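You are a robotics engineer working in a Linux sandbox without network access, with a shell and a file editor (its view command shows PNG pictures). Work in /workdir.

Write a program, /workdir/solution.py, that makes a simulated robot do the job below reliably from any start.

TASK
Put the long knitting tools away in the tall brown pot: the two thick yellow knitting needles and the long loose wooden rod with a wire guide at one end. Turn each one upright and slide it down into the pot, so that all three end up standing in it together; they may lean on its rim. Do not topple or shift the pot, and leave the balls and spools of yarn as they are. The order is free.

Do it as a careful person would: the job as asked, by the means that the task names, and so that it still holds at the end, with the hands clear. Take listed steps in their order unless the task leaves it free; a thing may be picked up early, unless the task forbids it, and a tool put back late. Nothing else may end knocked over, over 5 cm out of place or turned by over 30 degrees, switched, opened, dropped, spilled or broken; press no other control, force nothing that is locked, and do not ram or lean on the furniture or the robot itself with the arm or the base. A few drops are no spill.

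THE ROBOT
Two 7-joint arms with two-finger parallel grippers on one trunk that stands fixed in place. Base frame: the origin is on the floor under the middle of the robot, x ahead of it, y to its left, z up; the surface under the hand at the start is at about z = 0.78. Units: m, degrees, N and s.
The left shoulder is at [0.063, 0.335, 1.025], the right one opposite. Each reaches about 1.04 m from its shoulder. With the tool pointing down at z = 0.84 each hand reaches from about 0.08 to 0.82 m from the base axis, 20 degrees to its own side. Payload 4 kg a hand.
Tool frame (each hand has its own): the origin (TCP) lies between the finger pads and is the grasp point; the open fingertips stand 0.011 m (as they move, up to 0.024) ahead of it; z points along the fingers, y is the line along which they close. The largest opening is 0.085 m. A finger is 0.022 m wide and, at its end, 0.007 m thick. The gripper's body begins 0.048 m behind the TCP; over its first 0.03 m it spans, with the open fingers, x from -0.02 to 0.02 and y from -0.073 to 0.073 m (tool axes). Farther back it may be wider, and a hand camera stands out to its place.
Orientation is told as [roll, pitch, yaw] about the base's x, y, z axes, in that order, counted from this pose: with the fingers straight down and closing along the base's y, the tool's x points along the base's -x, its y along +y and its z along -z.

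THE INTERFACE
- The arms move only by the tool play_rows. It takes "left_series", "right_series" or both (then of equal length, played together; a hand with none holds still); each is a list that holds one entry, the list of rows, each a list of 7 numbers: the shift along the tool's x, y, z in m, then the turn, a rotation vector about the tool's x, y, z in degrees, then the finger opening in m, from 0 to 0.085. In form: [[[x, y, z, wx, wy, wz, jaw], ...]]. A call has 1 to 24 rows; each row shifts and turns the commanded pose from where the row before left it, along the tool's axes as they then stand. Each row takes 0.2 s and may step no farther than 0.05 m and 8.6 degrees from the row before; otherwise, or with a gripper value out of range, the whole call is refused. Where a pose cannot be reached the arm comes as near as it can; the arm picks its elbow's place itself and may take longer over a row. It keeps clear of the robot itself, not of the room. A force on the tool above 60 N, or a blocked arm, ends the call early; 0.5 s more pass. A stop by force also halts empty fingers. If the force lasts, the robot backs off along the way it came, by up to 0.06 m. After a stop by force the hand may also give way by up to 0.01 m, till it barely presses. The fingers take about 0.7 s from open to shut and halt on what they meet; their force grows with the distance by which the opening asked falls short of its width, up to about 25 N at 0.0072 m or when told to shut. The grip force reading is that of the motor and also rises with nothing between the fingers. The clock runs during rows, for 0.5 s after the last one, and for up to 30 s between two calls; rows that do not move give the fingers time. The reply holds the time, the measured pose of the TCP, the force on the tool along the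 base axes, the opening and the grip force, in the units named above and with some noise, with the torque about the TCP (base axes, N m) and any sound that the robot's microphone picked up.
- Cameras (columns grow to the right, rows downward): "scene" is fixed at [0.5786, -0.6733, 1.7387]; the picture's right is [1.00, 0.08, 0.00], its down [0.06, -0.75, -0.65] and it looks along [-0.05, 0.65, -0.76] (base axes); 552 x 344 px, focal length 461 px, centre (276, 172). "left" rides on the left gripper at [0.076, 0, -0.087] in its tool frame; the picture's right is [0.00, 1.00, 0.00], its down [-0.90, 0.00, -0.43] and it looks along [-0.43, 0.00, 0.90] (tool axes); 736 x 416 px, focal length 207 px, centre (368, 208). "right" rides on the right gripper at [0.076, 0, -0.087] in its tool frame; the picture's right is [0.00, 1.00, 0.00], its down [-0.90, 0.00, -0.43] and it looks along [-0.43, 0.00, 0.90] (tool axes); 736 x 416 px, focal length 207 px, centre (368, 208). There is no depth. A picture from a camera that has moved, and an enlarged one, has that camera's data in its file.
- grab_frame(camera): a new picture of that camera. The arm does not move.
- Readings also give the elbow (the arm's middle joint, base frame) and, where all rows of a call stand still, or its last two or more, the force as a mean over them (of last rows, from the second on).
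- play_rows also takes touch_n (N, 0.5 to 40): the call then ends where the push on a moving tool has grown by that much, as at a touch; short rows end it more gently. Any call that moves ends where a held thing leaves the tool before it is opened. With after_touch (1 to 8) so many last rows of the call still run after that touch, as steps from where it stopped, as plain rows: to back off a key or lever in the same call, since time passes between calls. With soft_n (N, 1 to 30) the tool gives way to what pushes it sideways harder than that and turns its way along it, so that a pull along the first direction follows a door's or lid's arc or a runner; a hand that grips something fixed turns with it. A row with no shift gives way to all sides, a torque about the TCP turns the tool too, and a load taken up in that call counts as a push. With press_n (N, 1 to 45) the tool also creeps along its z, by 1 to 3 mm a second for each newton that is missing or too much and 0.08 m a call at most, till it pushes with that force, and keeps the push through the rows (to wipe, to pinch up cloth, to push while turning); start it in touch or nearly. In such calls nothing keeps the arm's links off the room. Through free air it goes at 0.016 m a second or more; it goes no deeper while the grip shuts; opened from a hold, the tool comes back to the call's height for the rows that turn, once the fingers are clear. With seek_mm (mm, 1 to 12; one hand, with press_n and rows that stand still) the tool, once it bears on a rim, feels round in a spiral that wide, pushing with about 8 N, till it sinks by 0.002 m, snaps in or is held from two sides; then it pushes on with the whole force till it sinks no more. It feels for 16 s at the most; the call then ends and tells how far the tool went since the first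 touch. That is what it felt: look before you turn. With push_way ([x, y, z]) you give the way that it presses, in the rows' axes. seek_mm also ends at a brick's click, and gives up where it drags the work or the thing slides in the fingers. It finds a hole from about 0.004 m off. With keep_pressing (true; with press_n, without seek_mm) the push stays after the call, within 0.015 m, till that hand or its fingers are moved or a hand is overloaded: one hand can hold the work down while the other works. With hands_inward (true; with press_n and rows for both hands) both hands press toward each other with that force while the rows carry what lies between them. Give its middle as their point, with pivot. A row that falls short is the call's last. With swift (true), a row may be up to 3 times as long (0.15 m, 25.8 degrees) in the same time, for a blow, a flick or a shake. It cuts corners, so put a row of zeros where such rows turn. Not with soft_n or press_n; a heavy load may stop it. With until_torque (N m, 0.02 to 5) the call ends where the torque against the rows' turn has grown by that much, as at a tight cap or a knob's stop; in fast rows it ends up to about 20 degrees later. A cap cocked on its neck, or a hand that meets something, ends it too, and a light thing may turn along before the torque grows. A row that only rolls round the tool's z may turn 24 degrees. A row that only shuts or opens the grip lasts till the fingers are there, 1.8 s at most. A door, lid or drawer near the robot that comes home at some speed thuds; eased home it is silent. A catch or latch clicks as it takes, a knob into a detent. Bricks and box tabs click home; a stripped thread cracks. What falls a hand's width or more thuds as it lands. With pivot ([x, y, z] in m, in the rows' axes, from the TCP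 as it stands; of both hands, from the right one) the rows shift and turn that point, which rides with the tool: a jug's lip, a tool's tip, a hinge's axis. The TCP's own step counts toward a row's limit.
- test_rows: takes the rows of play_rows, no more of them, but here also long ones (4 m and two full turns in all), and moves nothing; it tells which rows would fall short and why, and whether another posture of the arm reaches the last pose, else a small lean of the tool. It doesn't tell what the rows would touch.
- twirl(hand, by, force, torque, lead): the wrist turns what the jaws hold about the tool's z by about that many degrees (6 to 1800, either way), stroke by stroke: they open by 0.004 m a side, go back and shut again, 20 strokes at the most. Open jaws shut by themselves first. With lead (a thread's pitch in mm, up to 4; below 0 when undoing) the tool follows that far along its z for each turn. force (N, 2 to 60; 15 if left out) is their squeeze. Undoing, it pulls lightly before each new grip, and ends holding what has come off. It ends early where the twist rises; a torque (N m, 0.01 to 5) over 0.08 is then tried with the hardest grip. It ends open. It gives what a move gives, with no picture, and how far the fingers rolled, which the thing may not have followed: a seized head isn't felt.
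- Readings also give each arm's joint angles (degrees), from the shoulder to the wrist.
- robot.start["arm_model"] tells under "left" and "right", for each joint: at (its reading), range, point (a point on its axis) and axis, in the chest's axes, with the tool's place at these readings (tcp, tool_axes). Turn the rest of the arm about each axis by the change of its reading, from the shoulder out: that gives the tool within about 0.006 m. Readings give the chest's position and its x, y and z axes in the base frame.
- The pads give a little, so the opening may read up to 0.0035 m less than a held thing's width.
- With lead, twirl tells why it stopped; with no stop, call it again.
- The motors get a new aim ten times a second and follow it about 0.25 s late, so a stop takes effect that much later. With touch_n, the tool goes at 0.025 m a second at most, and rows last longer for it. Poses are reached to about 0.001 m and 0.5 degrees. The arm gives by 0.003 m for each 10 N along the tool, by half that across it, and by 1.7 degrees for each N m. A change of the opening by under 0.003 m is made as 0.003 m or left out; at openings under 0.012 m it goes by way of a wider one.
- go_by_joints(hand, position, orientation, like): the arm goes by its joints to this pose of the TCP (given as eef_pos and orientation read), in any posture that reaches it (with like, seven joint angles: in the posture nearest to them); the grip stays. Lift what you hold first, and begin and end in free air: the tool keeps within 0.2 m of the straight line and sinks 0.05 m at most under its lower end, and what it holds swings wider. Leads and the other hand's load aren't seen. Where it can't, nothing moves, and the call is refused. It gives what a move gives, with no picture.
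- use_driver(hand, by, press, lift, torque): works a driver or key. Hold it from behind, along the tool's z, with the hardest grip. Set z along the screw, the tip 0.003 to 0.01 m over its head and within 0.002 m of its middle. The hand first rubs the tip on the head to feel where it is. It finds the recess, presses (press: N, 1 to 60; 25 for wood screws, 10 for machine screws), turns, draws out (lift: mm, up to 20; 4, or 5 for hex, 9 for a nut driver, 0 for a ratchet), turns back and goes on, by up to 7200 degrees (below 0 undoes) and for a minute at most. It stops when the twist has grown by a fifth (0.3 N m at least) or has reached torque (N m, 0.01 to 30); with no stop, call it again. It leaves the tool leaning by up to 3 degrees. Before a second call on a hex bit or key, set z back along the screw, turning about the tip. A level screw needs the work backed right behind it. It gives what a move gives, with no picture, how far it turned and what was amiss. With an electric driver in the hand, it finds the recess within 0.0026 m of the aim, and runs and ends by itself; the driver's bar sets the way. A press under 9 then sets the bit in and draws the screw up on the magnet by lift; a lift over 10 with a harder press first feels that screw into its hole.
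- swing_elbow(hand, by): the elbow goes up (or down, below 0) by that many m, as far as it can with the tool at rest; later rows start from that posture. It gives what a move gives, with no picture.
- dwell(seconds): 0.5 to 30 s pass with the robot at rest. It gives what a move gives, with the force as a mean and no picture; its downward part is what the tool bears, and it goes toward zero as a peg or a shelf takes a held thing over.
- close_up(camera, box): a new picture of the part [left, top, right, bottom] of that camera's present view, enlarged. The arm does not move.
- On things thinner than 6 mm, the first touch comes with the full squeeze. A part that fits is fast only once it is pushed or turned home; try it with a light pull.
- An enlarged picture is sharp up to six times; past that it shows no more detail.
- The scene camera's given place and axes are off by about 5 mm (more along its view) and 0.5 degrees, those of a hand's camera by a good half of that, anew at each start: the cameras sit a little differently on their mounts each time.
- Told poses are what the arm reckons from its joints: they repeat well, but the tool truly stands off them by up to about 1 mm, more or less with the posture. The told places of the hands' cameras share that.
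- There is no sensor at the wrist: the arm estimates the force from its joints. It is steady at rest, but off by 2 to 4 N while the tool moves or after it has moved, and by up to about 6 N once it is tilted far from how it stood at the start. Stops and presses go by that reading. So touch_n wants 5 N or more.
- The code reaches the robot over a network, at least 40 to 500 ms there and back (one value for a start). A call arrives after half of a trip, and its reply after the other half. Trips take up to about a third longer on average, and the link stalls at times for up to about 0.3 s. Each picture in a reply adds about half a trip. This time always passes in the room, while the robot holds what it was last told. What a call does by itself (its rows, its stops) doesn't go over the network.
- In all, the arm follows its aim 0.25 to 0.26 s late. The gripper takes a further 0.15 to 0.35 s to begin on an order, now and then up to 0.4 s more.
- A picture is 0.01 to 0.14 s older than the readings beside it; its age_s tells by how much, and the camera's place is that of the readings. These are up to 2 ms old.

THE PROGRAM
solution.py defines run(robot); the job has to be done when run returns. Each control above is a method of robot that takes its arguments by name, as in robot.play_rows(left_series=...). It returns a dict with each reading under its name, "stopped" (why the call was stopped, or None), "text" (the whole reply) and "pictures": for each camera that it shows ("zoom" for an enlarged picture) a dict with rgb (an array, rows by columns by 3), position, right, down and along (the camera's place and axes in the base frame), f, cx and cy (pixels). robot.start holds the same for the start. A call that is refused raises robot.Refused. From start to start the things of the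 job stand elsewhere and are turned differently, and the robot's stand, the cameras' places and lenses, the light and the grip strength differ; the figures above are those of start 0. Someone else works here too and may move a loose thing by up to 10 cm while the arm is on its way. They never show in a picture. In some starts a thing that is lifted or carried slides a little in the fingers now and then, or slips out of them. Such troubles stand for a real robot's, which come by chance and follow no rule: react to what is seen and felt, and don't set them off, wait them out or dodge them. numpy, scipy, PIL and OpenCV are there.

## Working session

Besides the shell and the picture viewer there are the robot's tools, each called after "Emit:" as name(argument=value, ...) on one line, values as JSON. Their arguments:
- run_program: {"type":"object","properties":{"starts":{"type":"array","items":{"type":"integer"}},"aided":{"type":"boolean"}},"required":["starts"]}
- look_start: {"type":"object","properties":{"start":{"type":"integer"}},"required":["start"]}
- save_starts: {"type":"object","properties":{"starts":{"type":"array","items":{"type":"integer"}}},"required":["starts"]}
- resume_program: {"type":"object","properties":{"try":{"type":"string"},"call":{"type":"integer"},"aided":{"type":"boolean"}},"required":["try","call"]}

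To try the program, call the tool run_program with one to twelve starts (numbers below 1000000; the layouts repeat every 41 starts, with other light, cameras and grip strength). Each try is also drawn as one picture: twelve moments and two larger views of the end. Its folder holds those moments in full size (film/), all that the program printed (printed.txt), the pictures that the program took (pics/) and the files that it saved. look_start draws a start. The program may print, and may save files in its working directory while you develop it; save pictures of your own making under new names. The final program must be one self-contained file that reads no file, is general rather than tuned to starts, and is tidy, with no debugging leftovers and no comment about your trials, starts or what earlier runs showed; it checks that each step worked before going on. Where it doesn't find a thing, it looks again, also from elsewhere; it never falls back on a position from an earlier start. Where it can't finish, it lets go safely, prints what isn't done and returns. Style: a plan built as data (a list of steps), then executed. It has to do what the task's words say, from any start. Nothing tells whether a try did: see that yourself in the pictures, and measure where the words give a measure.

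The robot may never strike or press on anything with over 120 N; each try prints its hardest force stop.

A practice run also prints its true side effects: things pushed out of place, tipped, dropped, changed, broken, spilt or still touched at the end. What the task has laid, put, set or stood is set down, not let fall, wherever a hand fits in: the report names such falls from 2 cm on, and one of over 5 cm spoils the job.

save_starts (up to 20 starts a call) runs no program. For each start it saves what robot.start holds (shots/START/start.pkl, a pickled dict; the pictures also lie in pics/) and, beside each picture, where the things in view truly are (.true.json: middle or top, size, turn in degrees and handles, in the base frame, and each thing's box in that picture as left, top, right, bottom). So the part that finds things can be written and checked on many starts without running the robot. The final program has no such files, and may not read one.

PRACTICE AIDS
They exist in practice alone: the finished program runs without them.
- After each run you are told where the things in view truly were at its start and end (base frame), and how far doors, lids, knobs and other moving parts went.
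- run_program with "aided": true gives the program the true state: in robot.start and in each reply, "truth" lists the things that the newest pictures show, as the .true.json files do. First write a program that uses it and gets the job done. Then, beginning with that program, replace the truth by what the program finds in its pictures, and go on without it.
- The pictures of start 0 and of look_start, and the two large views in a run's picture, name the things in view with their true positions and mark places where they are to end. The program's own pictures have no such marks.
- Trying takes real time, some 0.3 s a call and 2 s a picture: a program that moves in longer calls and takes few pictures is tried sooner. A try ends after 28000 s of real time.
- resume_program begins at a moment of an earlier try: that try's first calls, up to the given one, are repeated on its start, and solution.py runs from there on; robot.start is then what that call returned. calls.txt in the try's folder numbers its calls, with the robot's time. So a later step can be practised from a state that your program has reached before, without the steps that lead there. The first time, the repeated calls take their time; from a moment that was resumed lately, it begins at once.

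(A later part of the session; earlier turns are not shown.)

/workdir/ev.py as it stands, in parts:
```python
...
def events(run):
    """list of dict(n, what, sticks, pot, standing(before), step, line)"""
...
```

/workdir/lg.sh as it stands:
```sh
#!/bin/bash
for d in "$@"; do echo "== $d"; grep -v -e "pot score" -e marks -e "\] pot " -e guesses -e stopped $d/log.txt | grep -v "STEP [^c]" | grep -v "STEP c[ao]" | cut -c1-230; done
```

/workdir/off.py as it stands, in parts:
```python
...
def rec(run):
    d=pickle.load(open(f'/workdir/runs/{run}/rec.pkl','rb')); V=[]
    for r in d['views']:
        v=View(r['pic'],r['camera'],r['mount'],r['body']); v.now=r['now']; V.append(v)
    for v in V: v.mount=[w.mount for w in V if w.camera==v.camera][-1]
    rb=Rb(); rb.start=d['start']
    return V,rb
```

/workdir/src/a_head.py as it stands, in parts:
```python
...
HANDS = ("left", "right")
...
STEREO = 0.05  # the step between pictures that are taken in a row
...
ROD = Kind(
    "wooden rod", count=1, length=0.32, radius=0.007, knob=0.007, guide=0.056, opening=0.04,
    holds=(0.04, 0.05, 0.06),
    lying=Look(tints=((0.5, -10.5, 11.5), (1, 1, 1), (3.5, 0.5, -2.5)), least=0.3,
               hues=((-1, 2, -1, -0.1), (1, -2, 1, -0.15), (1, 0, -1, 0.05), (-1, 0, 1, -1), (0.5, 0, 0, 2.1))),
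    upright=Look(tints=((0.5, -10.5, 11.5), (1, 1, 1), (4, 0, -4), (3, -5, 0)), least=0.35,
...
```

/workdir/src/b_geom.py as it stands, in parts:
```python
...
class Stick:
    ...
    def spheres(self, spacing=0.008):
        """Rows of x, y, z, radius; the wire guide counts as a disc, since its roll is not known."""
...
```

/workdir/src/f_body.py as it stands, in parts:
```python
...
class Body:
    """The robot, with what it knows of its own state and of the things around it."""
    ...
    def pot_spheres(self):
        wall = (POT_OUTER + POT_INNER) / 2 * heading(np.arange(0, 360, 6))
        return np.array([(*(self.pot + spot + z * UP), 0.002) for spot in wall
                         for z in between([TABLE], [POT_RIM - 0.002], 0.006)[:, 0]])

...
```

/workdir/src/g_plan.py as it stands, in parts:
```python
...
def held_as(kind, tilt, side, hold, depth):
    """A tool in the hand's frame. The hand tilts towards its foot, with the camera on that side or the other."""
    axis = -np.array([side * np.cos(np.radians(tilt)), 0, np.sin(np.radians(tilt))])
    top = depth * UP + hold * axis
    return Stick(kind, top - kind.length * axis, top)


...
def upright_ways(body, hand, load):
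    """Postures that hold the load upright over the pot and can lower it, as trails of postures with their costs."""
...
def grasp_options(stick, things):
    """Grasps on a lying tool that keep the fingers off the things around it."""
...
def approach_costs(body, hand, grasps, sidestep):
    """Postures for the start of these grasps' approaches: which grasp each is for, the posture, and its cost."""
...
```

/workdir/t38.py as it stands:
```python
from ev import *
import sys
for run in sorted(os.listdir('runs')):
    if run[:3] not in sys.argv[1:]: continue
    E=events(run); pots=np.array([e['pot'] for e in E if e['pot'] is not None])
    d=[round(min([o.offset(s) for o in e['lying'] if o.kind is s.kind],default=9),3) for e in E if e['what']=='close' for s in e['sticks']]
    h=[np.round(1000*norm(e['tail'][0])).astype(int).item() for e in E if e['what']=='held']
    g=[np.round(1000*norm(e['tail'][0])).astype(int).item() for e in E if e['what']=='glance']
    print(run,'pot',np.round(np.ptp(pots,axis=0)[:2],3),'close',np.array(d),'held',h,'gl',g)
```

Emit:
run_program(starts=[9,12,17,18,20,21,22,23])

```text
start 9: the program ran to its end; ended at 351 s after 193 calls; force stops 0; side effects: none; picture: runs/016_start9/film.png
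truly, at the start (base frame, m): thick knitting needle middle [0.864, -0.082, 0.862], turned 137.0 degrees; needle pot middle [0.44, -0.26, 0.88], turned -90.0 degrees; thick knitting needle middle [0.837, -0.103, 0.844], turned -48.0 degrees; thread-guide mast middle [0.326, -0.016, 0.785], turned -65.0 degrees; ball of ladder ribbon middle [0.613, 0.004, 0.833], turned 75.0 degrees
truly, at the end (base frame, m): thick knitting needle middle [0.468, -0.282, 0.977], turned -140.0 degrees; needle pot middle [0.44, -0.26, 0.88], turned -90.0 degrees; thick knitting needle middle [0.466, -0.238, 0.975], turned 70.0 degrees; thread-guide mast middle [0.42, -0.258, 0.944], turned 55.0 degrees; lever of the button press middle [0.543, 0.632, 1.087], turned to -0.0 degrees (shut 0.0, open 62.0); ram of the button press middle [0.6, 0.655, 0.961], slid to 0.0 (shut 0.0, open 0.048)
truly, parts that move: row key of the counter slides from 0 (shut) to 2 (open) mm: -0 at the start, -0 to -0 on the way, -0 at the end; ram of the button press slides from 0 (shut) to 48 (open) mm: 0 at the start, 0 to 0 on the way, 0 at the end; kitchen scale tare button slides from 0 (shut) to 2 (open) mm: -0 at the start, -0 to -0 on the way, -0 at the end; lever of the button press turns from 0 (shut) to 62 (open) degrees: -0 at the start, -0 to -0 on the way, -0 at the end
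All three tools stand in the pot.

start 12: the program ran to its end; ended at 404 s after 217 calls; force stops 0; side effects: none; picture: runs/016_start12/film.png
truly, at the start (base frame, m): thick knitting needle middle [0.864, -0.032, 0.862], turned 137.0 degrees; needle pot middle [0.44, -0.21, 0.88], turned -90.0 degrees; thick knitting needle middle [0.837, -0.053, 0.844], turned -48.0 degrees; thread-guide mast middle [0.326, 0.034, 0.785], turned -65.0 degrees; ball of ladder ribbon middle [0.613, 0.054, 0.833], turned 75.0 degrees
truly, at the end (base frame, m): thick knitting needle middle [0.473, -0.223, 0.979], turned -126.0 degrees; needle pot middle [0.44, -0.21, 0.88], turned -90.0 degrees; thick knitting needle middle [0.427, -0.243, 0.979], turned 51.0 degrees; thread-guide mast middle [0.417, -0.201, 0.94], turned 59.0 degrees; lever of the button press middle [0.543, 0.682, 1.087], turned to -0.0 degrees (shut 0.0, open 62.0); ram of the button press middle [0.6, 0.705, 0.961], slid to 0.0 (shut 0.0, open 0.048)
truly, parts that move: kitchen scale tare button slides from 0 (shut) to 2 (open) mm: -0 at the start, -0 to -0 on the way, -0 at the end; lever of the button press turns from 0 (shut) to 62 (open) degrees: -0 at the start, -0 to -0 on the way, -0 at the end; ram of the button press slides from 0 (shut) to 48 (open) mm: 0 at the start, 0 to 0 on the way, 0 at the end
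Setback: the right arm did not arrive (it took another posture).
All three tools stand in the pot.

start 17: the program ran to its end; ended at 384 s after 196 calls; force stops 0; side effects: none; picture: runs/016_start17/film.png
truly, at the start (base frame, m): thick knitting needle middle [0.864, -0.032, 0.862], turned 137.0 degrees; needle pot middle [0.44, -0.21, 0.88], turned -90.0 degrees; thick knitting needle middle [0.837, -0.053, 0.844], turned -48.0 degrees; thread-guide mast middle [0.326, 0.034, 0.785], turned -65.0 degrees; ball of ladder ribbon middle [0.613, 0.054, 0.833], turned 75.0 degrees
truly, at the end (base frame, m): thick knitting needle middle [0.466, -0.231, 0.974], turned -130.0 degrees; needle pot middle [0.44, -0.21, 0.88], turned -90.0 degrees; thick knitting needle middle [0.461, -0.226, 0.978], turned 101.0 degrees; thread-guide mast middle [0.412, -0.206, 0.937], turned 6.0 degrees; lever of the button press middle [0.543, 0.682, 1.087], turned to -0.0 degrees (shut 0.0, open 62.0); ram of the button press middle [0.6, 0.705, 0.961], slid to 0.0 (shut 0.0, open 0.048)
truly, parts that move: kitchen scale tare button slides from 0 (shut) to 2 (open) mm: -0 at the start, -0 to -0 on the way, -0 at the end; ram of the button press slides from 0 (shut) to 48 (open) mm: 0 at the start, 0 to 0 on the way, 0 at the end; lever of the button press turns from 0 (shut) to 62 (open) degrees: -0 at the start, -0 to -0 on the way, -0 at the end; row key of the counter slides from 0 (shut) to 2 (open) mm: -0 at the start, -0 to -0 on the way, -0 at the end
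All three tools stand in the pot.

start 18: the program ran to its end; ended at 369 s after 247 calls; force stops 0; side effects: none; picture: runs/016_start18/film.png
truly, at the start (base frame, m): thick knitting needle middle [0.864, 0.018, 0.862], turned 137.0 degrees; needle pot middle [0.44, -0.16, 0.88], turned -90.0 degrees; thick knitting needle middle [0.837, -0.003, 0.844], turned -48.0 degrees; thread-guide mast middle [0.326, 0.084, 0.785], turned -65.0 degrees; ball of ladder ribbon middle [0.613, 0.104, 0.833], turned 75.0 degrees
truly, at the end (base frame, m): thick knitting needle middle [0.474, -0.149, 0.98], turned -111.0 degrees; needle pot middle [0.44, -0.16, 0.88], turned -90.0 degrees; thick knitting needle middle [0.469, -0.175, 0.974], turned 58.0 degrees; thread-guide mast middle [0.447, -0.185, 0.943], turned 26.0 degrees; lever of the button press middle [0.543, 0.732, 1.087], turned to -0.0 degrees (shut 0.0, open 62.0)
truly, parts that move: kitchen scale tare button slides from 0 (shut) to 2 (open) mm: -0 at the start, -0 to -0 on the way, -0 at the end; lever of the button press turns from 0 (shut) to 62 (open) degrees: -0 at the start, -0 to -0 on the way, -0 at the end
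All three tools stand in the pot.

start 20: the program ran to its end; ended at 577 s after 376 calls; force stops 0; side effects: none; picture: runs/016_start20/film.png
truly, at the start (base frame, m): thick knitting needle middle [0.864, 0.068, 0.862], turned 137.0 degrees; needle pot middle [0.44, -0.11, 0.88], turned -90.0 degrees; thick knitting needle middle [0.837, 0.047, 0.844], turned -48.0 degrees; thread-guide mast middle [0.326, 0.134, 0.785], turned -65.0 degrees; ball of ladder ribbon middle [0.613, 0.154, 0.833], turned 75.0 degrees
truly, at the end (base frame, m): thick knitting needle middle [0.473, -0.098, 0.979], turned -111.0 degrees; needle pot middle [0.44, -0.11, 0.88], turned -90.0 degrees; thick knitting needle middle [0.423, -0.081, 0.974], turned -158.0 degrees; thread-guide mast middle [0.452, -0.11, 0.941], turned -167.0 degrees
truly, parts that move: kitchen scale tare button slides from 0 (shut) to 2 (open) mm: -0 at the start, -0 to -0 on the way, -0 at the end; lever of the button press turns from 0 (shut) to 62 (open) degrees: -0 at the start, -0 to -0 on the way, -0 at the end; ram of the button press slides from 0 (shut) to 48 (open) mm: 0 at the start, 0 to 0 on the way, 0 at the end
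Setback: the right hand met something near the knitting needle.
REFUSED left [-12.1135  33.4901 -11.6607  83.6291 -54.0786  93.5511  52.6031] [ -8.427   59.8803 -20.0215  76.5582 -65.8571 100.2023  39.7063]
REFUSED left [-10.2703  46.6852 -15.8411  80.0937 -59.9678  96.8767  46.1547] [ -8.427   59.8803 -20.0215  76.5582 -65.8571 100.2023  39.7063]
Setback: not all that was put in is seen to stand in the pot.
REFUSED left [-17.1  11.3   0.   79.5 -40.4  94.5  24.8] [ -9.1257  58.3551 -19.3454  80.3273 -66.9939  98.8359  42.0874]
REFUSED left [-13.1128  34.8276  -9.6727  79.9136 -53.6969  96.668   33.4437] [ -9.1257  58.3551 -19.3454  80.3273 -66.9939  98.8359  42.0874]
REFUSED left [-11.1193  46.5913 -14.5091  80.1204 -60.3454  97.7519  37.7656] [ -9.1257  58.3551 -19.3454  80.3273 -66.9939  98.8359  42.0874]
Setback: no grasp on the wooden rod was found.
REFUSED left [-16.4  11.1  -4.1  86.2 -42.1  89.7  67.6] [-10.6617  48.862  -12.5472 104.4989 -77.5846  93.2717  58.9437]
REFUSED left [-13.5309  29.981   -8.3236  95.3495 -59.8423  91.4858  63.2718] [-10.6617  48.862  -12.5472 104.4989 -77.5846  93.2717  58.9437]
REFUSED left [-12.0963  39.4215 -10.4354  99.9242 -68.7134  92.3788  61.1077] [-10.6617  48.862  -12.5472 104.4989 -77.5846  93.2717  58.9437]
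Setback: no grasp on the wooden rod was found.
REFUSED left [-15.3053  24.0378  -7.1226  99.6521 -59.2103  89.3325  58.0635] [-11.1106  52.7756 -16.5452  94.5043 -72.3206  94.3651  51.527 ]
REFUSED left [-13.2079  38.4067 -11.8339  97.0782 -65.7655  91.8488  54.7953] [-11.1106  52.7756 -16.5452  94.5043 -72.3206  94.3651  51.527 ]
All three tools stand in the pot.

start 21: the program ran to its end; ended at 610 s after 410 calls; force stops 0; side effects: none; picture: runs/016_start21/film.png
truly, at the start (base frame, m): thick knitting needle middle [0.864, 0.018, 0.862], turned 137.0 degrees; needle pot middle [0.44, -0.16, 0.88], turned -90.0 degrees; thick knitting needle middle [0.837, -0.003, 0.844], turned -48.0 degrees; thread-guide mast middle [0.326, 0.084, 0.785], turned -65.0 degrees
truly, at the end (base frame, m): thick knitting needle middle [0.474, -0.15, 0.977], turned -110.0 degrees; needle pot middle [0.44, -0.16, 0.88], turned -90.0 degrees; thick knitting needle middle [0.42, -0.133, 0.975], turned 162.0 degrees; thread-guide mast middle [0.327, 0.082, 0.785], turned -65.0 degrees; lever of the button press middle [0.543, 0.732, 1.087], turned to -0.0 degrees (shut 0.0, open 62.0)
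truly, parts that move: kitchen scale tare button slides from 0 (shut) to 2 (open) mm: -0 at the start, -0 to -0 on the way, -0 at the end; lever of the button press turns from 0 (shut) to 62 (open) degrees: -0 at the start, -0 to -0 on the way, -0 at the end
Setback: no grasp on the wooden rod was found.
Setback: no clear way for the left arm.
REFUSED left [-26.7   9.5 -22.3  80.9 -32.9  86.8  16. ] [ -4.2836  59.4304 -21.1618  78.4095 -69.114   94.8304  40.704 ]
REFUSED left [-15.4918  34.4652 -21.7309  79.6547 -51.007   90.8152  28.352 ] [ -4.2836  59.4304 -21.1618  78.4095 -69.114   94.8304  40.704 ]
REFUSED left [ -9.8877  46.9478 -21.4464  79.0321 -60.0605  92.8228  34.528 ] [ -4.2836  59.4304 -21.1618  78.4095 -69.114   94.8304  40.704 ]
Setback: no grasp on the wooden rod was found.
Setback: no grasp on the wooden rod was found.
REFUSED left [  0.4511  32.6924 -12.3373  69.3369 -42.9301  95.2588 -13.9377] [  0.0021  70.8847 -28.6746  51.7738 -59.8602 103.9175  23.7246]
REFUSED left [  0.2266  51.7885 -20.5059  60.5554 -51.3951  99.5881   4.8935] [  0.0021  70.8847 -28.6746  51.7738 -59.8602 103.9175  23.7246]
REFUSED left [  0.1143  61.3366 -24.5902  56.1646 -55.6277 101.7528  14.3091] [  0.0021  70.8847 -28.6746  51.7738 -59.8602 103.9175  23.7246]
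Setback: no grasp on the wooden rod was found.
Setback: no grasp on the wooden rod was found.
Setback: no grasp on the wooden rod was found.
REFUSED left [-12.4   2.4   1.1  95.8 -43.   84.5  63.5] [ -2.4397  51.2837 -11.6238  96.9122 -79.9449  93.4451  54.1862]
REFUSED left [ -7.4198  26.8419  -5.2619  96.3561 -61.4724  88.9725  58.8431] [ -2.4397  51.2837 -11.6238  96.9122 -79.9449  93.4451  54.1862]
REFUSED left [ -4.9298  39.0628  -8.4429  96.6342 -70.7086  91.2088  56.5146] [ -2.4397  51.2837 -11.6238  96.9122 -79.9449  93.4451  54.1862]
Setback: no grasp on the wooden rod was found.
REFUSED left [-13.0326  26.715   -5.4361  95.5665 -59.9004  90.748   58.4063] [ -5.3653  56.43   -19.8723  85.9329 -72.1008  92.296   45.7126]
REFUSED left [ -9.1989  41.5725 -12.6542  90.7497 -66.0006  91.522   52.0595] [ -5.3653  56.43   -19.8723  85.9329 -72.1008  92.296   45.7126]
Setback: no grasp on the wooden rod was found.
Setback: no grasp on the wooden rod was found.
Not done: a wooden rod is not in the pot.

start 22: the program ran to its end; ended at 377 s after 220 calls; force stops 0; side effects: none; picture: runs/016_start22/film.png
truly, at the start (base frame, m): thick knitting needle middle [0.864, -0.082, 0.862], turned 137.0 degrees; needle pot middle [0.44, -0.26, 0.88], turned -90.0 degrees; thick knitting needle middle [0.837, -0.103, 0.844], turned -48.0 degrees; thread-guide mast middle [0.326, -0.016, 0.785], turned -65.0 degrees; ball of ladder ribbon middle [0.613, 0.004, 0.833], turned 75.0 degrees
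truly, at the end (base frame, m): thick knitting needle middle [0.468, -0.283, 0.98], turned -142.0 degrees; needle pot middle [0.44, -0.26, 0.88], turned -90.0 degrees; thick knitting needle middle [0.459, -0.231, 0.977], turned 51.0 degrees; thread-guide mast middle [0.414, -0.254, 0.942], turned 57.0 degrees
truly, parts that move: row key of the counter slides from 0 (shut) to 2 (open) mm: -0 at the start, -0 to -0 on the way, -0 at the end; ram of the button press slides from 0 (shut) to 48 (open) mm: 0 at the start, 0 to 0 on the way, 0 at the end; kitchen scale tare button slides from 0 (shut) to 2 (open) mm: -0 at the start, -0 to -0 on the way, -0 at the end; lever of the button press turns from 0 (shut) to 62 (open) degrees: -0 at the start, -0 to -0 on the way, -0 at the end; zero key of the counter slides from 0 (shut) to 2 (open) mm: -0 at the start, -0 to -0 on the way, -0 at the end
Setback: the pot was not found.
All three tools stand in the pot.

start 23: the program ran to its end; ended at 401 s after 210 calls; force stops 0; side effects: none; picture: runs/016_start23/film.png
truly, at the start (base frame, m): thick knitting needle middle [0.864, 0.018, 0.862], turned 137.0 degrees; needle pot middle [0.44, -0.16, 0.88], turned -90.0 degrees; thick knitting needle middle [0.837, -0.003, 0.844], turned -48.0 degrees; thread-guide mast middle [0.326, 0.084, 0.785], turned -65.0 degrees
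truly, at the end (base frame, m): thick knitting needle middle [0.47, -0.146, 0.975], turned -109.0 degrees; needle pot middle [0.44, -0.16, 0.88], turned -90.0 degrees; thick knitting needle middle [0.413, -0.139, 0.974], turned -173.0 degrees; thread-guide mast middle [0.449, -0.185, 0.94], turned 159.0 degrees
truly, parts that move: kitchen scale tare button slides from 0 (shut) to 2 (open) mm: -0 at the start, -0 to -0 on the way, -0 at the end; lever of the button press turns from 0 (shut) to 62 (open) degrees: -0 at the start, -0 to -0 on the way, -0 at the end
All three tools stand in the pot.
```

```bash
cd /workdir; ./lg.sh runs/016_start21 | head -70; ./lg.sh runs/016_start20
```

```text
== runs/016_start21
[6 cpu 8] lying <kni foot [1.002 0.162 0.871] top [ 0.733 -0.113  0.858] h -134 el -2> <kni foot [0.997 0.106 0.9  ] top [ 0.69  -0.1    0.797] h -146 el -15> <woo foot [0.475 0.141 0.791] top [0.183 0.006 0.791] h -155 el -0>
[6 cpu 8] STEP choose 18.7
[6 cpu 12] grasp right (35, 1, 0.05)  down 0.8 own 0.39 total 0.63 [ 11.9833  34.7579   9.6508  83.0309 -45.4636  41.6071  69.5272]
[6 cpu 12] joint miss 11.2
[9 cpu 14] close <kni foot [0.997 0.159 0.865] top [ 0.73  -0.117  0.854] h -134 el -2> <kni foot [ 0.682 -0.104  0.792] top [0.99  0.102 0.892] h 34 el 15>
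[9 cpu 18] grasp right (35, 1, 0.03)  down 0.8 own 0.45 total 0.49 [  7.4158  32.8987   5.1053  86.9956 -43.9622  39.7875  71.6816]
[9 cpu 18] joint miss 11.2
[10 cpu 18] recheck 0.72 [-0.0018 -0.0024 -0.0001] [-0.0022 -0.002  -0.0001]
[10 cpu 18] left 0.0009157687402737157 [-0.0002 -0.     -0.0009]
[10 cpu 18] width 0.0067
[13 cpu 19] held <kni foot [ 0.44  -0.16   1.035] top [ 0.438 -0.16   1.419] h -170 el 90> [0.0019 0.     0.0005] [-0.0001  0.0004  0.0005]
[13 cpu 20] way in [-0.018 -0.006  0.785] [0.002 0.002 0.98 ] [0.0287 0.0104 0.98  ] room 0.015026334038989727 0.005 0.08
[14 cpu 20] glance 0.89 [-0.0002 -0.0004 -0.009 ] [-0.0004 -0.0004 -0.009 ]
[15 cpu 20] glance 0.89 [-0.0004  0.      0.0005] [ 0.0004 -0.     -0.0005]
[15 cpu 20] down [-0.0178 -0.0071  0.792 ]
[19 cpu 20] standing <kni foot [ 0.418 -0.166  0.803] top [ 0.533 -0.134  1.168] h 15 el 72> [1, 0]
[19 cpu 20] STEP choose 112.1
[19 cpu 23] grasp right (25, 1, 0.135)  down 0.6 own 1.19 total 2.37 [ -8.1403  54.2412  -7.7345  52.561  -49.6549  70.1993  51.0566]
[22 cpu 26] close <kni foot [ 0.691 -0.104  0.8  ] top [0.997 0.108 0.895] h 35 el 14>
[22 cpu 31] grasp right (25, 1, 0.135)  down 0.7 own 1.03 total 1.74 [ -2.8714  48.8561  -6.4113  64.7151 -45.9636  54.3932  55.5373]
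[23 cpu 31] recheck 0.87 [ 0.0006 -0.0006 -0.0004] [-0.0012  0.0014  0.0008]
[23 cpu 31] left 0.0017652151660962946 [-0.001  -0.0014  0.0004]
[23 cpu 31] width 0.0067
[26 cpu 35] held <kni foot [ 0.441 -0.164  1.032] top [ 0.442 -0.157  1.416] h 82 el 89> [-0.     -0.0019 -0.0027] [ 0.0018  0.005  -0.0027]
[26 cpu 36] way in [ 0.006 -0.022  0.785] [ 0.01  -0.014  0.98 ] [-0.0067  0.0028  0.98  ] room 0.010652890984575197 0.005 0.021720034782321082
[27 cpu 36] glance 0.84 [-0.     -0.0002  0.003 ] [-0.0002 -0.001   0.003 ]
[28 cpu 36] glance 0.88 [-0.0002 -0.0006 -0.0025] [-0.0001 -0.0002 -0.0035]
[28 cpu 36] down [ 0.0065 -0.022   0.7811]
[32 cpu 37] standing <kni foot [ 0.409 -0.162  0.797] top [ 0.525 -0.133  1.162] h 14 el 72> <kni foot [ 0.437 -0.182  0.797] top [ 0.387 -0.073  1.162] h 115 el 72> [2, 0]
[32 cpu 37] STEP choose 210.4
[32 cpu 40] SETBACK no grasp on the wooden rod was found
[36 cpu 46] lying <woo foot [0.472 0.139 0.791] top [0.18  0.005 0.79 ] h -155 el -0>
[39 cpu 48] standing <kni foot [ 0.446 -0.192  0.802] top [ 0.39  -0.071  1.163] h 114 el 70> <kni foot [ 0.415 -0.169  0.797] top [ 0.53  -0.134  1.162] h 17 el 72> [2, 0]
[39 cpu 48] STEP choose 250.4
[39 cpu 51] grasp left (12, -1, 0.06) low down 0.98 own 1.71 total 4.28 [ 46.8104  16.9874 -36.0418 111.9431  24.881   60.2548  59.7275]
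[39 cpu 51] joint miss 11.0
[42 cpu 52] close <woo foot [0.478 0.145 0.789] top [0.187 0.009 0.789] h -155 el 0>
[42 cpu 56] grasp left (12, 1, 0.06) low down 0.98 own 1.5 total 3.44 [  67.463    13.6844   -8.3462  113.0812   16.495    56.7352 -110.1223]
[42 cpu 56] joint miss 11.0
[43 cpu 56] recheck 0.85 [-0.0002  0.0004 -0.    ] [ 0.0001 -0.0002  0.    ]
[43 cpu 56] left 0.005614368515541694 [-0.0009 -0.001  -0.0026]
[43 cpu 56] width 0.0132
[43 cpu 56] SETBACK no clear way for the left arm
[43 cpu 56] joint miss 11.0
[47 cpu 58] lying <woo foot [0.474 0.138 0.79 ] top [0.182 0.004 0.791] h -155 el 0>
[50 cpu 60] standing <kni foot [ 0.442 -0.192  0.802] top [ 0.392 -0.069  1.163] h 112 el 70> <kni foot [ 0.414 -0.17   0.8  ] top [ 0.531 -0.134  1.164] h 17 el 71> [2, 0]
[50 cpu 60] STEP choose 352.8
[50 cpu 63] SETBACK no grasp on the wooden rod was found
[54 cpu 64] lying <woo foot [0.474 0.139 0.79 ] top [0.182 0.004 0.79 ] h -155 el 0>
[57 cpu 66] standing <kni foot [ 0.416 -0.167  0.8  ] top [ 0.531 -0.134  1.165] h 16 el 72> <kni foot [ 0.449 -0.188  0.802] top [ 0.39  -0.071  1.163] h 117 el 70> [2, 0]
[57 cpu 66] STEP choose 386.4
[57 cpu 69] SETBACK no grasp on the wooden rod was found
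[61 cpu 71] lying <woo foot [0.475 0.138 0.792] top [0.184 0.003 0.792] h -155 el 0>
[64 cpu 73] standing <kni foot [ 0.418 -0.165  0.8  ] top [ 0.531 -0.135  1.166] h 15 el 72> <kni foot [ 0.443 -0.19   0.8  ] top [ 0.392 -0.071  1.161] h 113 el 70> [2, 0]
[64 cpu 73] STEP choose 427.5
[64 cpu 76] SETBACK no grasp on the wooden rod was found
[68 cpu 79] lying <woo foot [0.473 0.138 0.791] top [0.182 0.003 0.791] h -155 el -0>
[71 cpu 80] standing <kni foot [ 0.416 -0.162  0.797] top [ 0.53  -0.136  1.163] h 13 el 72> <kni foot [ 0.449 -0.192  0.8  ] top [ 0.388 -0.075  1.16 ] h 117 el 70> [2, 0]
[71 cpu 80] STEP choose 461.7
[71 cpu 82] SETBACK no grasp on the wooden rod was found
[75 cpu 84] lying <woo foot [0.475 0.139 0.79 ] top [0.184 0.004 0.791] h -155 el 0>
[78 cpu 86] standing <kni foot [ 0.446 -0.193  0.802] top [ 0.389 -0.072  1.162] h 115 el 70> <kni foot [ 0.415 -0.169  0.797] top [ 0.53  -0.135  1.162] h 16 el 72> [2, 0]
[78 cpu 86] STEP choose 493.9
[78 cpu 89] SETBACK no grasp on the wooden rod was found
[82 cpu 90] lying <woo foot [0.475 0.14  0.789] top [0.184 0.005 0.79 ] h -155 el 0>
[85 cpu 92] standing <kni foot [ 0.416 -0.169  0.8  ] top [ 0.531 -0.133  1.164] h 17 el 72> <kni foot [ 0.442 -0.194  0.802] top [ 0.391 -0.07   1.162] h 112 el 70> [2, 0]
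[85 cpu 92] STEP choose 529.5
[85 cpu 94] SETBACK no grasp on the wooden rod was found
[89 cpu 96] lying <woo foot [0.475 0.139 0.79 ] top [0.183 0.005 0.791] h -155 el 0>
== runs/016_start20
[6 cpu 9] lying <kni foot [1.009 0.218 0.865] top [ 0.741 -0.058  0.855] h -134 el -2> <kni foot [1.001 0.159 0.895] top [ 0.695 -0.05   0.794] h -146 el -15> <woo foot [0.478 0.195 0.787] top [0.186 0.059 0.788] h -155 el 0>
[6 cpu 9] STEP choose 19.2
[6 cpu 13] grasp right (35, 1, 0.05)  down 0.8 own 0.39 total 0.66 [ 17.8816  37.2694  10.2751  78.5963 -42.1599  40.4827  61.454 ]
[6 cpu 13] joint miss 9.9
[9 cpu 15] close <kni foot [ 0.732 -0.068  0.854] top [1.    0.207 0.867] h 46 el 2> <kni foot [ 0.675 -0.06   0.783] top [0.981 0.144 0.892] h 34 el 17>
[9 cpu 19] grasp right (35, 1, 0.03)  down 0.8 own 0.45 total 0.51 [ 15.2778  33.809    9.0766  85.5156 -44.9423  38.4075  67.2647]
[9 cpu 19] joint miss 10.0
[10 cpu 19] recheck 0.76 [-0.0015  0.0014  0.    ] [ 0.0003 -0.0003 -0.    ]
[10 cpu 19] left 0.0005230657550138808 [ 0.0002  0.0002 -0.0004]
[10 cpu 19] width 0.0067
[13 cpu 21] held <kni foot [ 0.44  -0.108  1.023] top [ 0.437 -0.109  1.407] h -162 el 89> [-0.0004 -0.0004 -0.0115] [-0.0043 -0.     -0.0115]
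[13 cpu 21] way in [-0.018 -0.006  0.785] [0.002 0.002 0.98 ] [0.0287 0.0104 0.98  ] room 0.015026334038989727 0.005 0.08
[14 cpu 21] glance 0.9 [-0.0005  0.      0.    ] [-0.  0.  0.]
[15 cpu 21] glance 0.39 [ 0.0004 -0.0002 -0.0056] [-0.0004 -0.0003 -0.0065]
[15 cpu 21] down [-0.018  -0.0052  0.7799]
[19 cpu 22] standing <kni foot [ 0.425 -0.113  0.8  ] top [ 0.523 -0.082  1.17 ] h 18 el 74> [1, 0]
[19 cpu 22] STEP choose 116.9
[19 cpu 25] grasp right (12, 1, 0.03) low down 0.86 own 1.84 total 2.26 [  8.3226  34.0106  -1.3655  83.4001 -31.2905  45.1576  43.8896]
[22 cpu 28] close <kni foot [0.986 0.147 0.896] top [ 0.681 -0.057  0.781] h -146 el -17>
[22 cpu 31] grasp right (12, 1, 0.03) low down 0.85 own 2.18 total 2.25 [  7.8161  35.0162  -2.2182  84.0177 -32.2095  43.1129  45.3464]
[23 cpu 31] recheck 0.82 [-0.0013 -0.0031 -0.0013] [-0.0039  0.0004 -0.0004]
[23 cpu 31] left 0.024839325626093707 [-0.0069 -0.0096  0.0138]
[23 cpu 31] SETBACK the right hand met something near the knitting needle
[27 cpu 38] lying <kni foot [1.001 0.159 0.896] top [ 0.695 -0.048  0.792] h -146 el -16> <woo foot [0.477 0.195 0.787] top [0.186 0.059 0.788] h -155 el 0>
[30 cpu 39] standing <kni foot [ 0.425 -0.114  0.797] top [ 0.522 -0.081  1.167] h 18 el 75> [1, 0]
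[30 cpu 39] STEP choose 192.8
[30 cpu 47] grasp right (35, 1, 0.11)  down 0.56 own 0.7 total 1.34 [  5.8489  40.2237   6.1022  86.8099 -78.9456  47.8771  82.7123]
[33 cpu 48] close <kni foot [1.001 0.159 0.896] top [ 0.695 -0.048  0.791] h -146 el -16>
[33 cpu 53] grasp right (25, 1, 0.135)  down 0.59 own 1.04 total 2.16 [  2.9352  56.8525   8.4924  52.2403 -64.6245  70.8871  55.0446]
[34 cpu 53] recheck 0.88 [-0.0001  0.0001  0.0001] [-0.0013  0.0013  0.0013]
[34 cpu 53] left 0.001267787860667411 [ 0.0005 -0.0004  0.0011]
[34 cpu 53] width 0.0067
[34 cpu 56] joint miss 7.127340276100197
[37 cpu 57] held <kni foot [ 0.441 -0.11   1.036] top [ 0.44  -0.114  1.42 ] h -108 el 89> [-0.0006 -0.0006  0.0006] [-0.0017 -0.006   0.0006]
[37 cpu 58] way in [ 0.01  -0.022  0.785] [-0.01  -0.014  0.98 ] [-0.0126  0.0062  0.98  ] room 0.009002586159775741 0.004397842295575258 0.027390633282112945
[38 cpu 58] glance 0.87 [0. 0. 0.] [-0.0002 -0.0008  0.    ]
[39 cpu 58] glance 0.86 [0.0001 0.0006 0.0005] [-0.0001 -0.0007 -0.0005]
[39 cpu 58] down [ 0.0123 -0.0227  0.7821]
[43 cpu 59] standing <kni foot [ 0.416 -0.107  0.8  ] top [ 0.526 -0.083  1.167] h 12 el 73> <kni foot [ 0.458 -0.135  0.8  ] top [ 0.369 -0.037  1.16 ] h 132 el 70> [2, 0]
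[43 cpu 59] STEP choose 295.3
[43 cpu 62] grasp right (0, 1, 0.04) low down 1.0 own 1.32 total 2.34 [ 64.4704  23.3144  -4.8652  96.384    2.0471  60.5325 -44.9405]
[43 cpu 63] joint miss 11.6
[43 cpu 64] joint miss 14.249654364377808
[46 cpu 64] close <woo foot [0.188 0.061 0.787] top [0.48  0.195 0.789] h 25 el 0>
[46 cpu 67] grasp right (0, 1, 0.04) low down 1.0 own 1.38 total 2.0 [ 63.6875  23.2831  -6.2239  96.745    3.1891  59.8214 -46.1659]
[46 cpu 67] joint miss 11.7
[47 cpu 67] recheck 0.84 [-0.0022 -0.0023 -0.    ] [-0.0028 -0.0011 -0.    ]
[47 cpu 67] left 0.005121690909529322 [-0.0001  0.0002 -0.0029]
[47 cpu 67] width 0.0127
[47 cpu 69] joint miss 7.024810517727426
[50 cpu 71] held <woo foot [ 0.442 -0.105  1.038] top [ 0.44  -0.11   1.359] h -107 el 89> [0.0011 0.0036 0.0026] [ 0.0005 -0.0012  0.0026]
[50 cpu 72] way in [-0.018 -0.018  0.785] [-0.002 -0.022  0.98 ] [-0.0113 -0.0023  0.98  ] room 0.0059092779656254825 0.0014956980625561575 0.02206864055455631
[51 cpu 72] glance 0.76 [0.0003 0.003  0.0031] [0.0003 0.004  0.0031]
[52 cpu 72] glance 0.84 [-0.0011 -0.004  -0.0125] [-0.001   0.     -0.0115]
[52 cpu 72] down [-0.0181 -0.0177  0.7824]
[56 cpu 74] standing <kni foot [ 0.431 -0.115  0.794] top [ 0.518 -0.08   1.166] h 22 el 76> <kni foot [ 0.459 -0.135  0.802] top [ 0.385 -0.02   1.161] h 123 el 69> <woo foot [ 0.422 -0.127  0.787] top [ 0.433 -0.101  1.106] h 68
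[59 cpu 77] standing <kni foot [ 0.455 -0.134  0.8  ] top [ 0.386 -0.02   1.16 ] h 121 el 70> <kni foot [ 0.428 -0.115  0.794] top [ 0.519 -0.08   1.166] h 21 el 75> <woo foot [ 0.422 -0.127  0.787] top [ 0.433 -0.101  1.106] h 68
[62 cpu 81] standing <kni foot [ 0.458 -0.131  0.794] top [ 0.387 -0.022  1.155] h 123 el 70> <kni foot [ 0.423 -0.114  0.788] top [ 0.519 -0.08   1.159] h 19 el 75> <woo foot [ 0.422 -0.127  0.787] top [ 0.433 -0.101  1.106] h 68
[62 cpu 81] SETBACK not all that was put in is seen to stand in the pot
[66 cpu 85] lying <woo foot [1.21  0.149 0.827] top [0.89  0.132 0.842] h -177 el 3>
[69 cpu 88] standing <kni foot [ 0.425 -0.114  0.8  ] top [ 0.523 -0.082  1.17 ] h 18 el 74> <kni foot [ 0.467 -0.126  0.8  ] top [ 0.385 -0.021  1.16 ] h 128 el 70> [2, 0]
[69 cpu 88] STEP choose 476.9
[69 cpu 89] grasp left (35, 1, 0.04)  down 0.69 own 0.63 total 2.32 [  1.026   47.613    5.0002  59.9662 -48.2075  44.0328  12.8747]
[72 cpu 90] close <woo foot [0.739 0.131 0.866] top [1.058 0.14  0.835] h 2 el -6>
[72 cpu 92] SETBACK no grasp on the wooden rod was found
[76 cpu 93] lying <woo foot [0.889 0.133 0.844] top [1.209 0.149 0.824] h 3 el -4>
[79 cpu 96] standing <kni foot [ 0.425 -0.114  0.797] top [ 0.522 -0.082  1.167] h 18 el 75> <kni foot [ 0.461 -0.129  0.8  ] top [ 0.383 -0.024  1.161] h 127 el 70> [2, 0]
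[79 cpu 96] STEP choose 530.0
[79 cpu 96] SETBACK no grasp on the wooden rod was found
[83 cpu 98] lying
[86 cpu 103] standing <kni foot [ 0.426 -0.111  0.797] top [ 0.522 -0.081  1.168] h 17 el 75> <kni foot [ 0.461 -0.131  0.8  ] top [ 0.386 -0.021  1.16 ] h 124 el 70> <woo foot [ 0.476 -0.11   0.779] top [ 0.439 -0.135  1.096] h -
[86 cpu 103] joint miss 8.3
[86 cpu 103] END 577.4
```

```bash
cd /workdir; grep -B8 -A6 SETBACK runs/016_start12/log.txt | cut -c1-200;  grep -B8 -A6 SETBACK runs/016_start22/log.txt | cut -c1-200; grep -h "joint miss" runs/016*/log.txt; python3 t38.py 016
```

```text
[32 cpu 36] knitting needle guesses 62 excess [0.55 0.51]
[32 cpu 36] standing <kni foot [ 0.431 -0.194  0.8  ] top [ 0.423 -0.299  1.169] h -95 el 74> <kni foot [ 0.425 -0.208  0.8  ] top [ 0.524 -0.241  1.17 ] h -19 el 74> [2, 0]
[32 cpu 36] STEP choose 235.7
[32 cpu 39] grasp left (0, 1, 0.04) low down 1.0 own 1.39 total 2.47 [ 67.8869  17.2534   2.7964 105.4062  -0.9232  57.3683 -89.5066]
[32 cpu 39] STEP look_closely 235.7
[32 cpu 39] joint miss 12.902538303955275
[32 cpu 39] joint miss 10.451269151977638
[32 cpu 39] joint miss 27.1
[32 cpu 39] SETBACK the right arm did not arrive (it took another posture)
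[36 cpu 43] pot score 0.8958635322749615
[36 cpu 43] pot [ 0.4406 -0.2107  0.    ]
[36 cpu 44] wooden rod guesses 49 excess [0.34 0.22 0.2  0.16]
[36 cpu 44] wooden rod guesses 49 excess [0.46 0.22 0.2 ]
[36 cpu 44] marks 1.0 0.0
[36 cpu 44] marks 0.25 0.1
[41 cpu 45] pot [ 0.4365 -0.2568  0.    ]
[41 cpu 45] glance 0.87 [ 0.0011 -0.0025 -0.0183] [ 0.001  -0.0024 -0.0173]
[41 cpu 45] stopped left 299.0 stopped in row 15 (left hand): the force on the tool changed by as much as was asked; the commanded pose now lies on the row's line, as far along as t [2.0, -3.0, 2.1]
[41 cpu 45] down [-0.004  -0.0258  0.7808]
[41 cpu 45] STEP let_go 299.0
[41 cpu 45] STEP confirm 306.9
[44 cpu 46] pot score 0.4768897831439972
[44 cpu 46] pot score 0.4858458696398884
[44 cpu 46] SETBACK the pot was not found
[48 cpu 50] pot score 0.7306932504833131
[48 cpu 50] pot [ 0.4398 -0.2605  0.    ]
[48 cpu 52] wooden rod guesses 25 excess [0.19 0.03]
[48 cpu 52] marks 0.15 0.0
[48 cpu 52] marks 0.0 0.0
[48 cpu 52] lying
[6 cpu 13] joint miss 10.2
[9 cpu 19] joint miss 10.2
[32 cpu 39] joint miss 12.902538303955275
[32 cpu 39] joint miss 10.451269151977638
[32 cpu 39] joint miss 27.1
[52 cpu 58] joint miss 8.9
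[6 cpu 12] joint miss 11.0
[9 cpu 18] joint miss 11.0
[32 cpu 38] joint miss 14.0
[35 cpu 42] joint miss 14.0
[45 cpu 48] joint miss 8.7
[6 cpu 13] joint miss 9.7
[9 cpu 19] joint miss 9.7
[19 cpu 26] joint miss 11.442609234313972
[32 cpu 38] joint miss 10.2
[35 cpu 42] joint miss 10.0
[6 cpu 13] joint miss 9.9
[9 cpu 19] joint miss 10.0
[34 cpu 56] joint miss 7.127340276100197
[43 cpu 63] joint miss 11.6
[43 cpu 64] joint miss 14.249654364377808
[46 cpu 67] joint miss 11.7
[47 cpu 69] joint miss 7.024810517727426
[86 cpu 103] joint miss 8.3
[6 cpu 12] joint miss 11.2
[9 cpu 18] joint miss 11.2
[39 cpu 51] joint miss 11.0
[42 cpu 56] joint miss 11.0
[43 cpu 56] joint miss 11.0
[6 cpu 12] joint miss 8.3
[9 cpu 19] joint miss 8.3
[32 cpu 38] joint miss 16.1
[35 cpu 42] joint miss 16.2
[51 cpu 56] joint miss 15.5
[6 cpu 13] joint miss 10.0
[9 cpu 19] joint miss 10.1
[49 cpu 56] joint miss 13.0
[6 cpu 12] joint miss 9.0
[9 cpu 18] joint miss 9.0
[32 cpu 37] joint miss 7.6
[45 cpu 46] joint miss 7.6
016_start12 pot [0.002 0.002] close [0.01  0.013 0.011 0.003] held [22, 19, 24] gl [1, 7, 0, 4, 3, 1]
016_start17 pot [0.002 0.003] close [0.007 0.003 0.014 0.004] held [6, 8, 30] gl [0, 1, 9, 1, 30, 30]
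016_start18 pot [0.039 0.007] close [0.008 0.017 0.015 0.006] held [15, 21, 4, 9, 9] gl [0, 1, 1, 7, 6, 30, 12]
016_start20 pot [0.003 0.002] close [0.014 0.025 0.02  0.001 0.003 0.153] held [12, 1, 5] gl [0, 6, 0, 1, 4, 13]
016_start21 pot [0.003 0.002] close [0.007 0.011 0.005 0.008] held [2, 3] gl [9, 1, 3, 3]
016_start22 pot [0.005 0.008] close [0.011 0.005 0.01  0.003] held [15, 14, 2] gl [3, 4, 3, 3, 18, 19]
016_start23 pot [0.003 0.004] close [0.006 0.014 0.012 0.01 ] held [3, 15, 3, 2] gl [1, 1, 1, 1, 1, 2, 1]
016_start9 pot [0.001 0.005] close [0.008 0.012 0.01  0.011] held [12, 12, 50] gl [0, 4, 0, 9, 21, 19]
```

```bash
cd /workdir; for s in 9 12 17 18 22 23; do echo == $s; grep -e "held <woo" -e "down \[" runs/016_start$s/log.txt | cut -c1-170 | tail -n +3; done; grep -n "pot" runs/016_start18/log.txt | cut -c1-80 | tail -30
```

```text
== 9
[39 cpu 43] held <woo foot [ 0.473 -0.294  1.017] top [ 0.436 -0.258  1.334] h 135 el 81> [ 0.0331 -0.0332 -0.0181] [-0.0035  0.0031 -0.0222]
[41 cpu 44] down [-0.0043 -0.0237  0.7678]
== 12
[46 cpu 54] held <woo foot [ 0.458 -0.228  1.028] top [ 0.443 -0.213  1.348] h 135 el 86> [ 0.0165 -0.0165 -0.0074] [ 0.0019 -0.0018 -0.0082]
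[48 cpu 55] down [0.0192 0.0145 0.7729]
== 17
[39 cpu 45] held <woo foot [ 0.441 -0.214  1.005] top [ 0.441 -0.212  1.326] h 90 el 90> [ 0.0001 -0.0024 -0.0301] [ 0.0001 -0.0006 -0.03  ]
[41 cpu 46] down [0.018  0.0176 0.7584]
== 18
[39 cpu 44] held <woo foot [ 0.441 -0.164  1.038] top [ 0.441 -0.161  1.359] h 93 el 89> [ 0.0009 -0.0018  0.003 ] [0.0001 0.0015 0.0031]
[43 cpu 47] held <woo foot [ 0.419 -0.166  1.026] top [ 0.417 -0.154  1.347] h 96 el 88> [-0.0006  0.0004 -0.0093] [-0.0006  0.0003 -0.0093]
[47 cpu 49] held <woo foot [ 0.416 -0.169  1.044] top [ 0.417 -0.155  1.365] h 86 el 88> [0.0001 0.0001 0.0088] [ 0.0001 -0.0006  0.0099]
[49 cpu 50] down [-0.0164 -0.0196  0.7832]
== 22
[39 cpu 44] held <woo foot [ 0.442 -0.262  1.035] top [ 0.441 -0.263  1.356] h -153 el 90> [ 0.0011 -0.0013 -0.0002] [ 0.0002 -0.0002 -0.0001]
[41 cpu 45] down [-0.004  -0.0258  0.7808]
== 23
[39 cpu 51] held <woo foot [ 0.44  -0.164  1.035] top [ 0.442 -0.16   1.356] h 64 el 89> [-0.0014 -0.0021 -0.0007] [ 0.0012  0.002  -0.0008]
[43 cpu 53] held <woo foot [ 0.455 -0.189  1.034] top [ 0.448 -0.248  1.35 ] h -97 el 79> [ 0.0014  0.0005 -0.0004] [ 0.0002  0.0003 -0.0005]
[45 cpu 54] down [0.0167 0.0187 0.7756]
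37:[14 cpu 21] pot [ 0.4408 -0.1618  0.    ]
39:[15 cpu 21] pot score 0.7340541873127222
40:[15 cpu 21] pot [ 0.4407 -0.1617  0.    ]
46:[18 cpu 21] pot score 0.8978965863585472
47:[18 cpu 21] pot [ 0.4407 -0.1613  0.    ]
65:[26 cpu 33] pot score 0.8911417841911315
66:[26 cpu 33] pot [ 0.4405 -0.1616  0.    ]
71:[27 cpu 34] pot score 0.75
72:[27 cpu 34] pot [ 0.4407 -0.1613  0.    ]
74:[28 cpu 34] pot score 0.7387621104717255
75:[28 cpu 34] pot [ 0.4406 -0.1617  0.    ]
81:[31 cpu 34] pot score 0.8849875524640083
82:[31 cpu 34] pot [ 0.4401 -0.1622  0.    ]
102:[39 cpu 44] pot score 0.6395792537368834
103:[39 cpu 44] pot [ 0.4361 -0.1598  0.    ]
108:[40 cpu 45] pot score 0.47216050093993545
109:[40 cpu 45] pot score 0.491260524453788
110:[40 cpu 45] SETBACK the pot was not found
111:[43 cpu 46] pot score 0.5877482834039256
112:[43 cpu 46] pot [ 0.4348 -0.1593  0.    ]
116:[44 cpu 48] pot score 0.5860811125021428
117:[44 cpu 48] pot [ 0.4729 -0.1639  0.    ]
119:[47 cpu 49] pot score 0.6938918707426638
120:[47 cpu 49] pot [ 0.4356 -0.1599  0.    ]
124:[48 cpu 50] pot score 0.5535839144140482
125:[48 cpu 50] pot [ 0.4335 -0.1573  0.    ]
127:[49 cpu 50] pot score 0.5358472932130098
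128:[49 cpu 50] pot [ 0.434  -0.1573  0.    ]
134:[52 cpu 50] pot score 0.7124228904023766
135:[52 cpu 50] pot [ 0.4365 -0.1599  0.    ]
```

View /workdir/runs/016_start21/film.png

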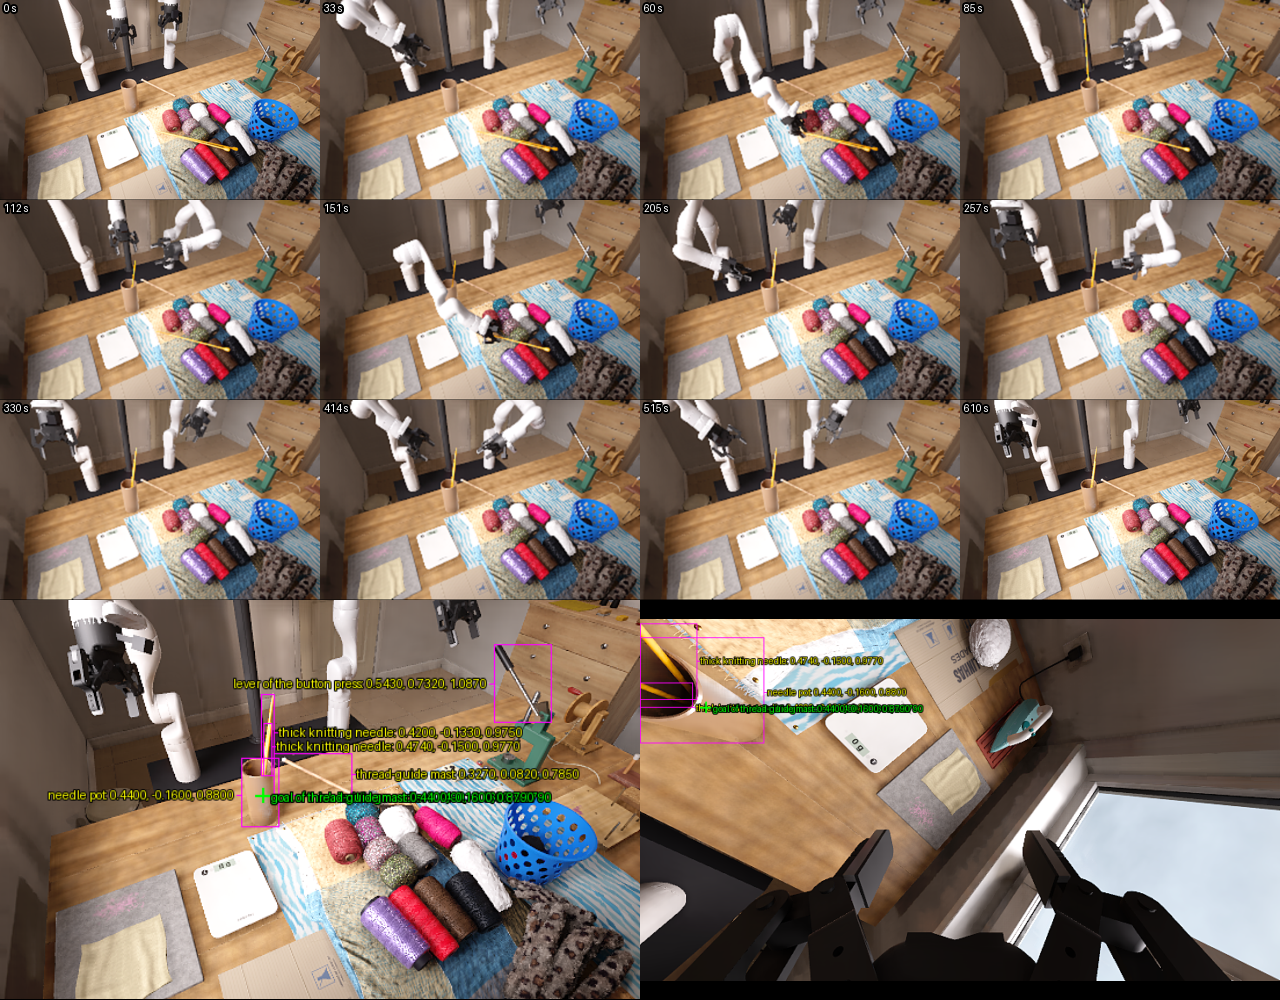

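```bash
cd /workdir; cat > t39.py <<'E'
from ev import *
run='016_start21'; V,rb=rec(run); E=events(run)
e=[e for e in E if e['what']=='standing' and e['n']==32][0]
b=Body(rb); b.now=V[31].now; b.pot=e['pot']; b.standing=e['sticks']
rod=[s for s in e['lying'] if s.kind is ROD][0]
things=np.vstack([b.pot_spheres(),*(s.spheres() for s in b.standing)])
opts=grasp_options(rod,things); print(len(opts), sorted({g.style for g in opts}))
for hand in HANDS:
    for st in sorted({g.style for g in opts}):
        gs=[replace(g,hand=hand) for g in opts if g.style==st]
        ac=approach_costs(b,hand,gs,STEREO); ac0=approach_costs(b,hand,gs,0)
        tr,c=upright_ways(b,hand,held_as(ROD,*st,0.013))
        b2=Body(rb); b2.now=b.now; b2.pot=b.pot
        tr2,c2=upright_ways(b2,hand,held_as(ROD,*st,0.013))
        print(hand,st,len(gs),'appr',len(ac),len(ac0),round(min([a[2] for a in ac],default=9),2),'up',len(c),np.round(c.min(initial=9),2),'empty',len(c2),np.round(c2.min(initial=9),2))
E
python3 t39.py
```

```text
12 [(0, -1, 0.04), (0, -1, 0.05), (0, -1, 0.06), (0, 1, 0.04), (0, 1, 0.05), (0, 1, 0.06), (12, -1, 0.04), (12, -1, 0.05), (12, -1, 0.06), (12, 1, 0.04), (12, 1, 0.05), (12, 1, 0.06)]
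left (0, -1, 0.04) 1 appr 3 3 0.26 up 0 9.0 empty 22 0.02
left (0, -1, 0.05) 1 appr 3 3 0.25 up 0 9.0 empty 22 0.01
left (0, -1, 0.06) 1 appr 3 3 0.24 up 0 9.0 empty 22 0.0
left (0, 1, 0.04) 1 appr 4 4 0.73 up 0 9.0 empty 22 0.05
left (0, 1, 0.05) 1 appr 4 4 0.72 up 0 9.0 empty 22 0.07
left (0, 1, 0.06) 1 appr 4 4 0.71 up 0 9.0 empty 23 0.08
left (12, -1, 0.04) 1 appr 0 2 9 up 0 9.0 empty 20 0.02
left (12, -1, 0.05) 1 appr 2 3 1.32 up 0 9.0 empty 19 0.02
left (12, -1, 0.06) 1 appr 3 3 0.93 up 0 9.0 empty 20 0.02
left (12, 1, 0.04) 1 appr 0 3 9 up 0 9.0 empty 19 0.02
left (12, 1, 0.05) 1 appr 3 4 1.75 up 0 9.0 empty 18 0.02
left (12, 1, 0.06) 1 appr 4 4 1.36 up 0 9.0 empty 19 0.02
right (0, -1, 0.04) 1 appr 2 2 0.71 up 0 9.0 empty 1 0.74
right (0, -1, 0.05) 1 appr 2 2 0.71 up 0 9.0 empty 1 0.71
right (0, -1, 0.06) 1 appr 2 2 0.72 up 0 9.0 empty 3 0.71
right (0, 1, 0.04) 1 appr 5 5 0.37 up 0 9.0 empty 1 0.74
right (0, 1, 0.05) 1 appr 5 5 0.37 up 0 9.0 empty 1 0.71
right (0, 1, 0.06) 1 appr 5 5 0.37 up 0 9.0 empty 3 0.71
right (12, -1, 0.04) 1 appr 0 2 9 up 1 1.04 empty 2 0.68
right (12, -1, 0.05) 1 appr 1 2 1.69 up 0 9.0 empty 1 0.65
right (12, -1, 0.06) 1 appr 1 2 1.29 up 0 9.0 empty 1 0.62
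right (12, 1, 0.04) 1 appr 0 5 9 up 2 0.93 empty 3 0.68
right (12, 1, 0.05) 1 appr 3 5 1.49 up 0 9.0 empty 1 0.65
right (12, 1, 0.06) 1 appr 4 5 1.08 up 0 9.0 empty 1 0.62
```

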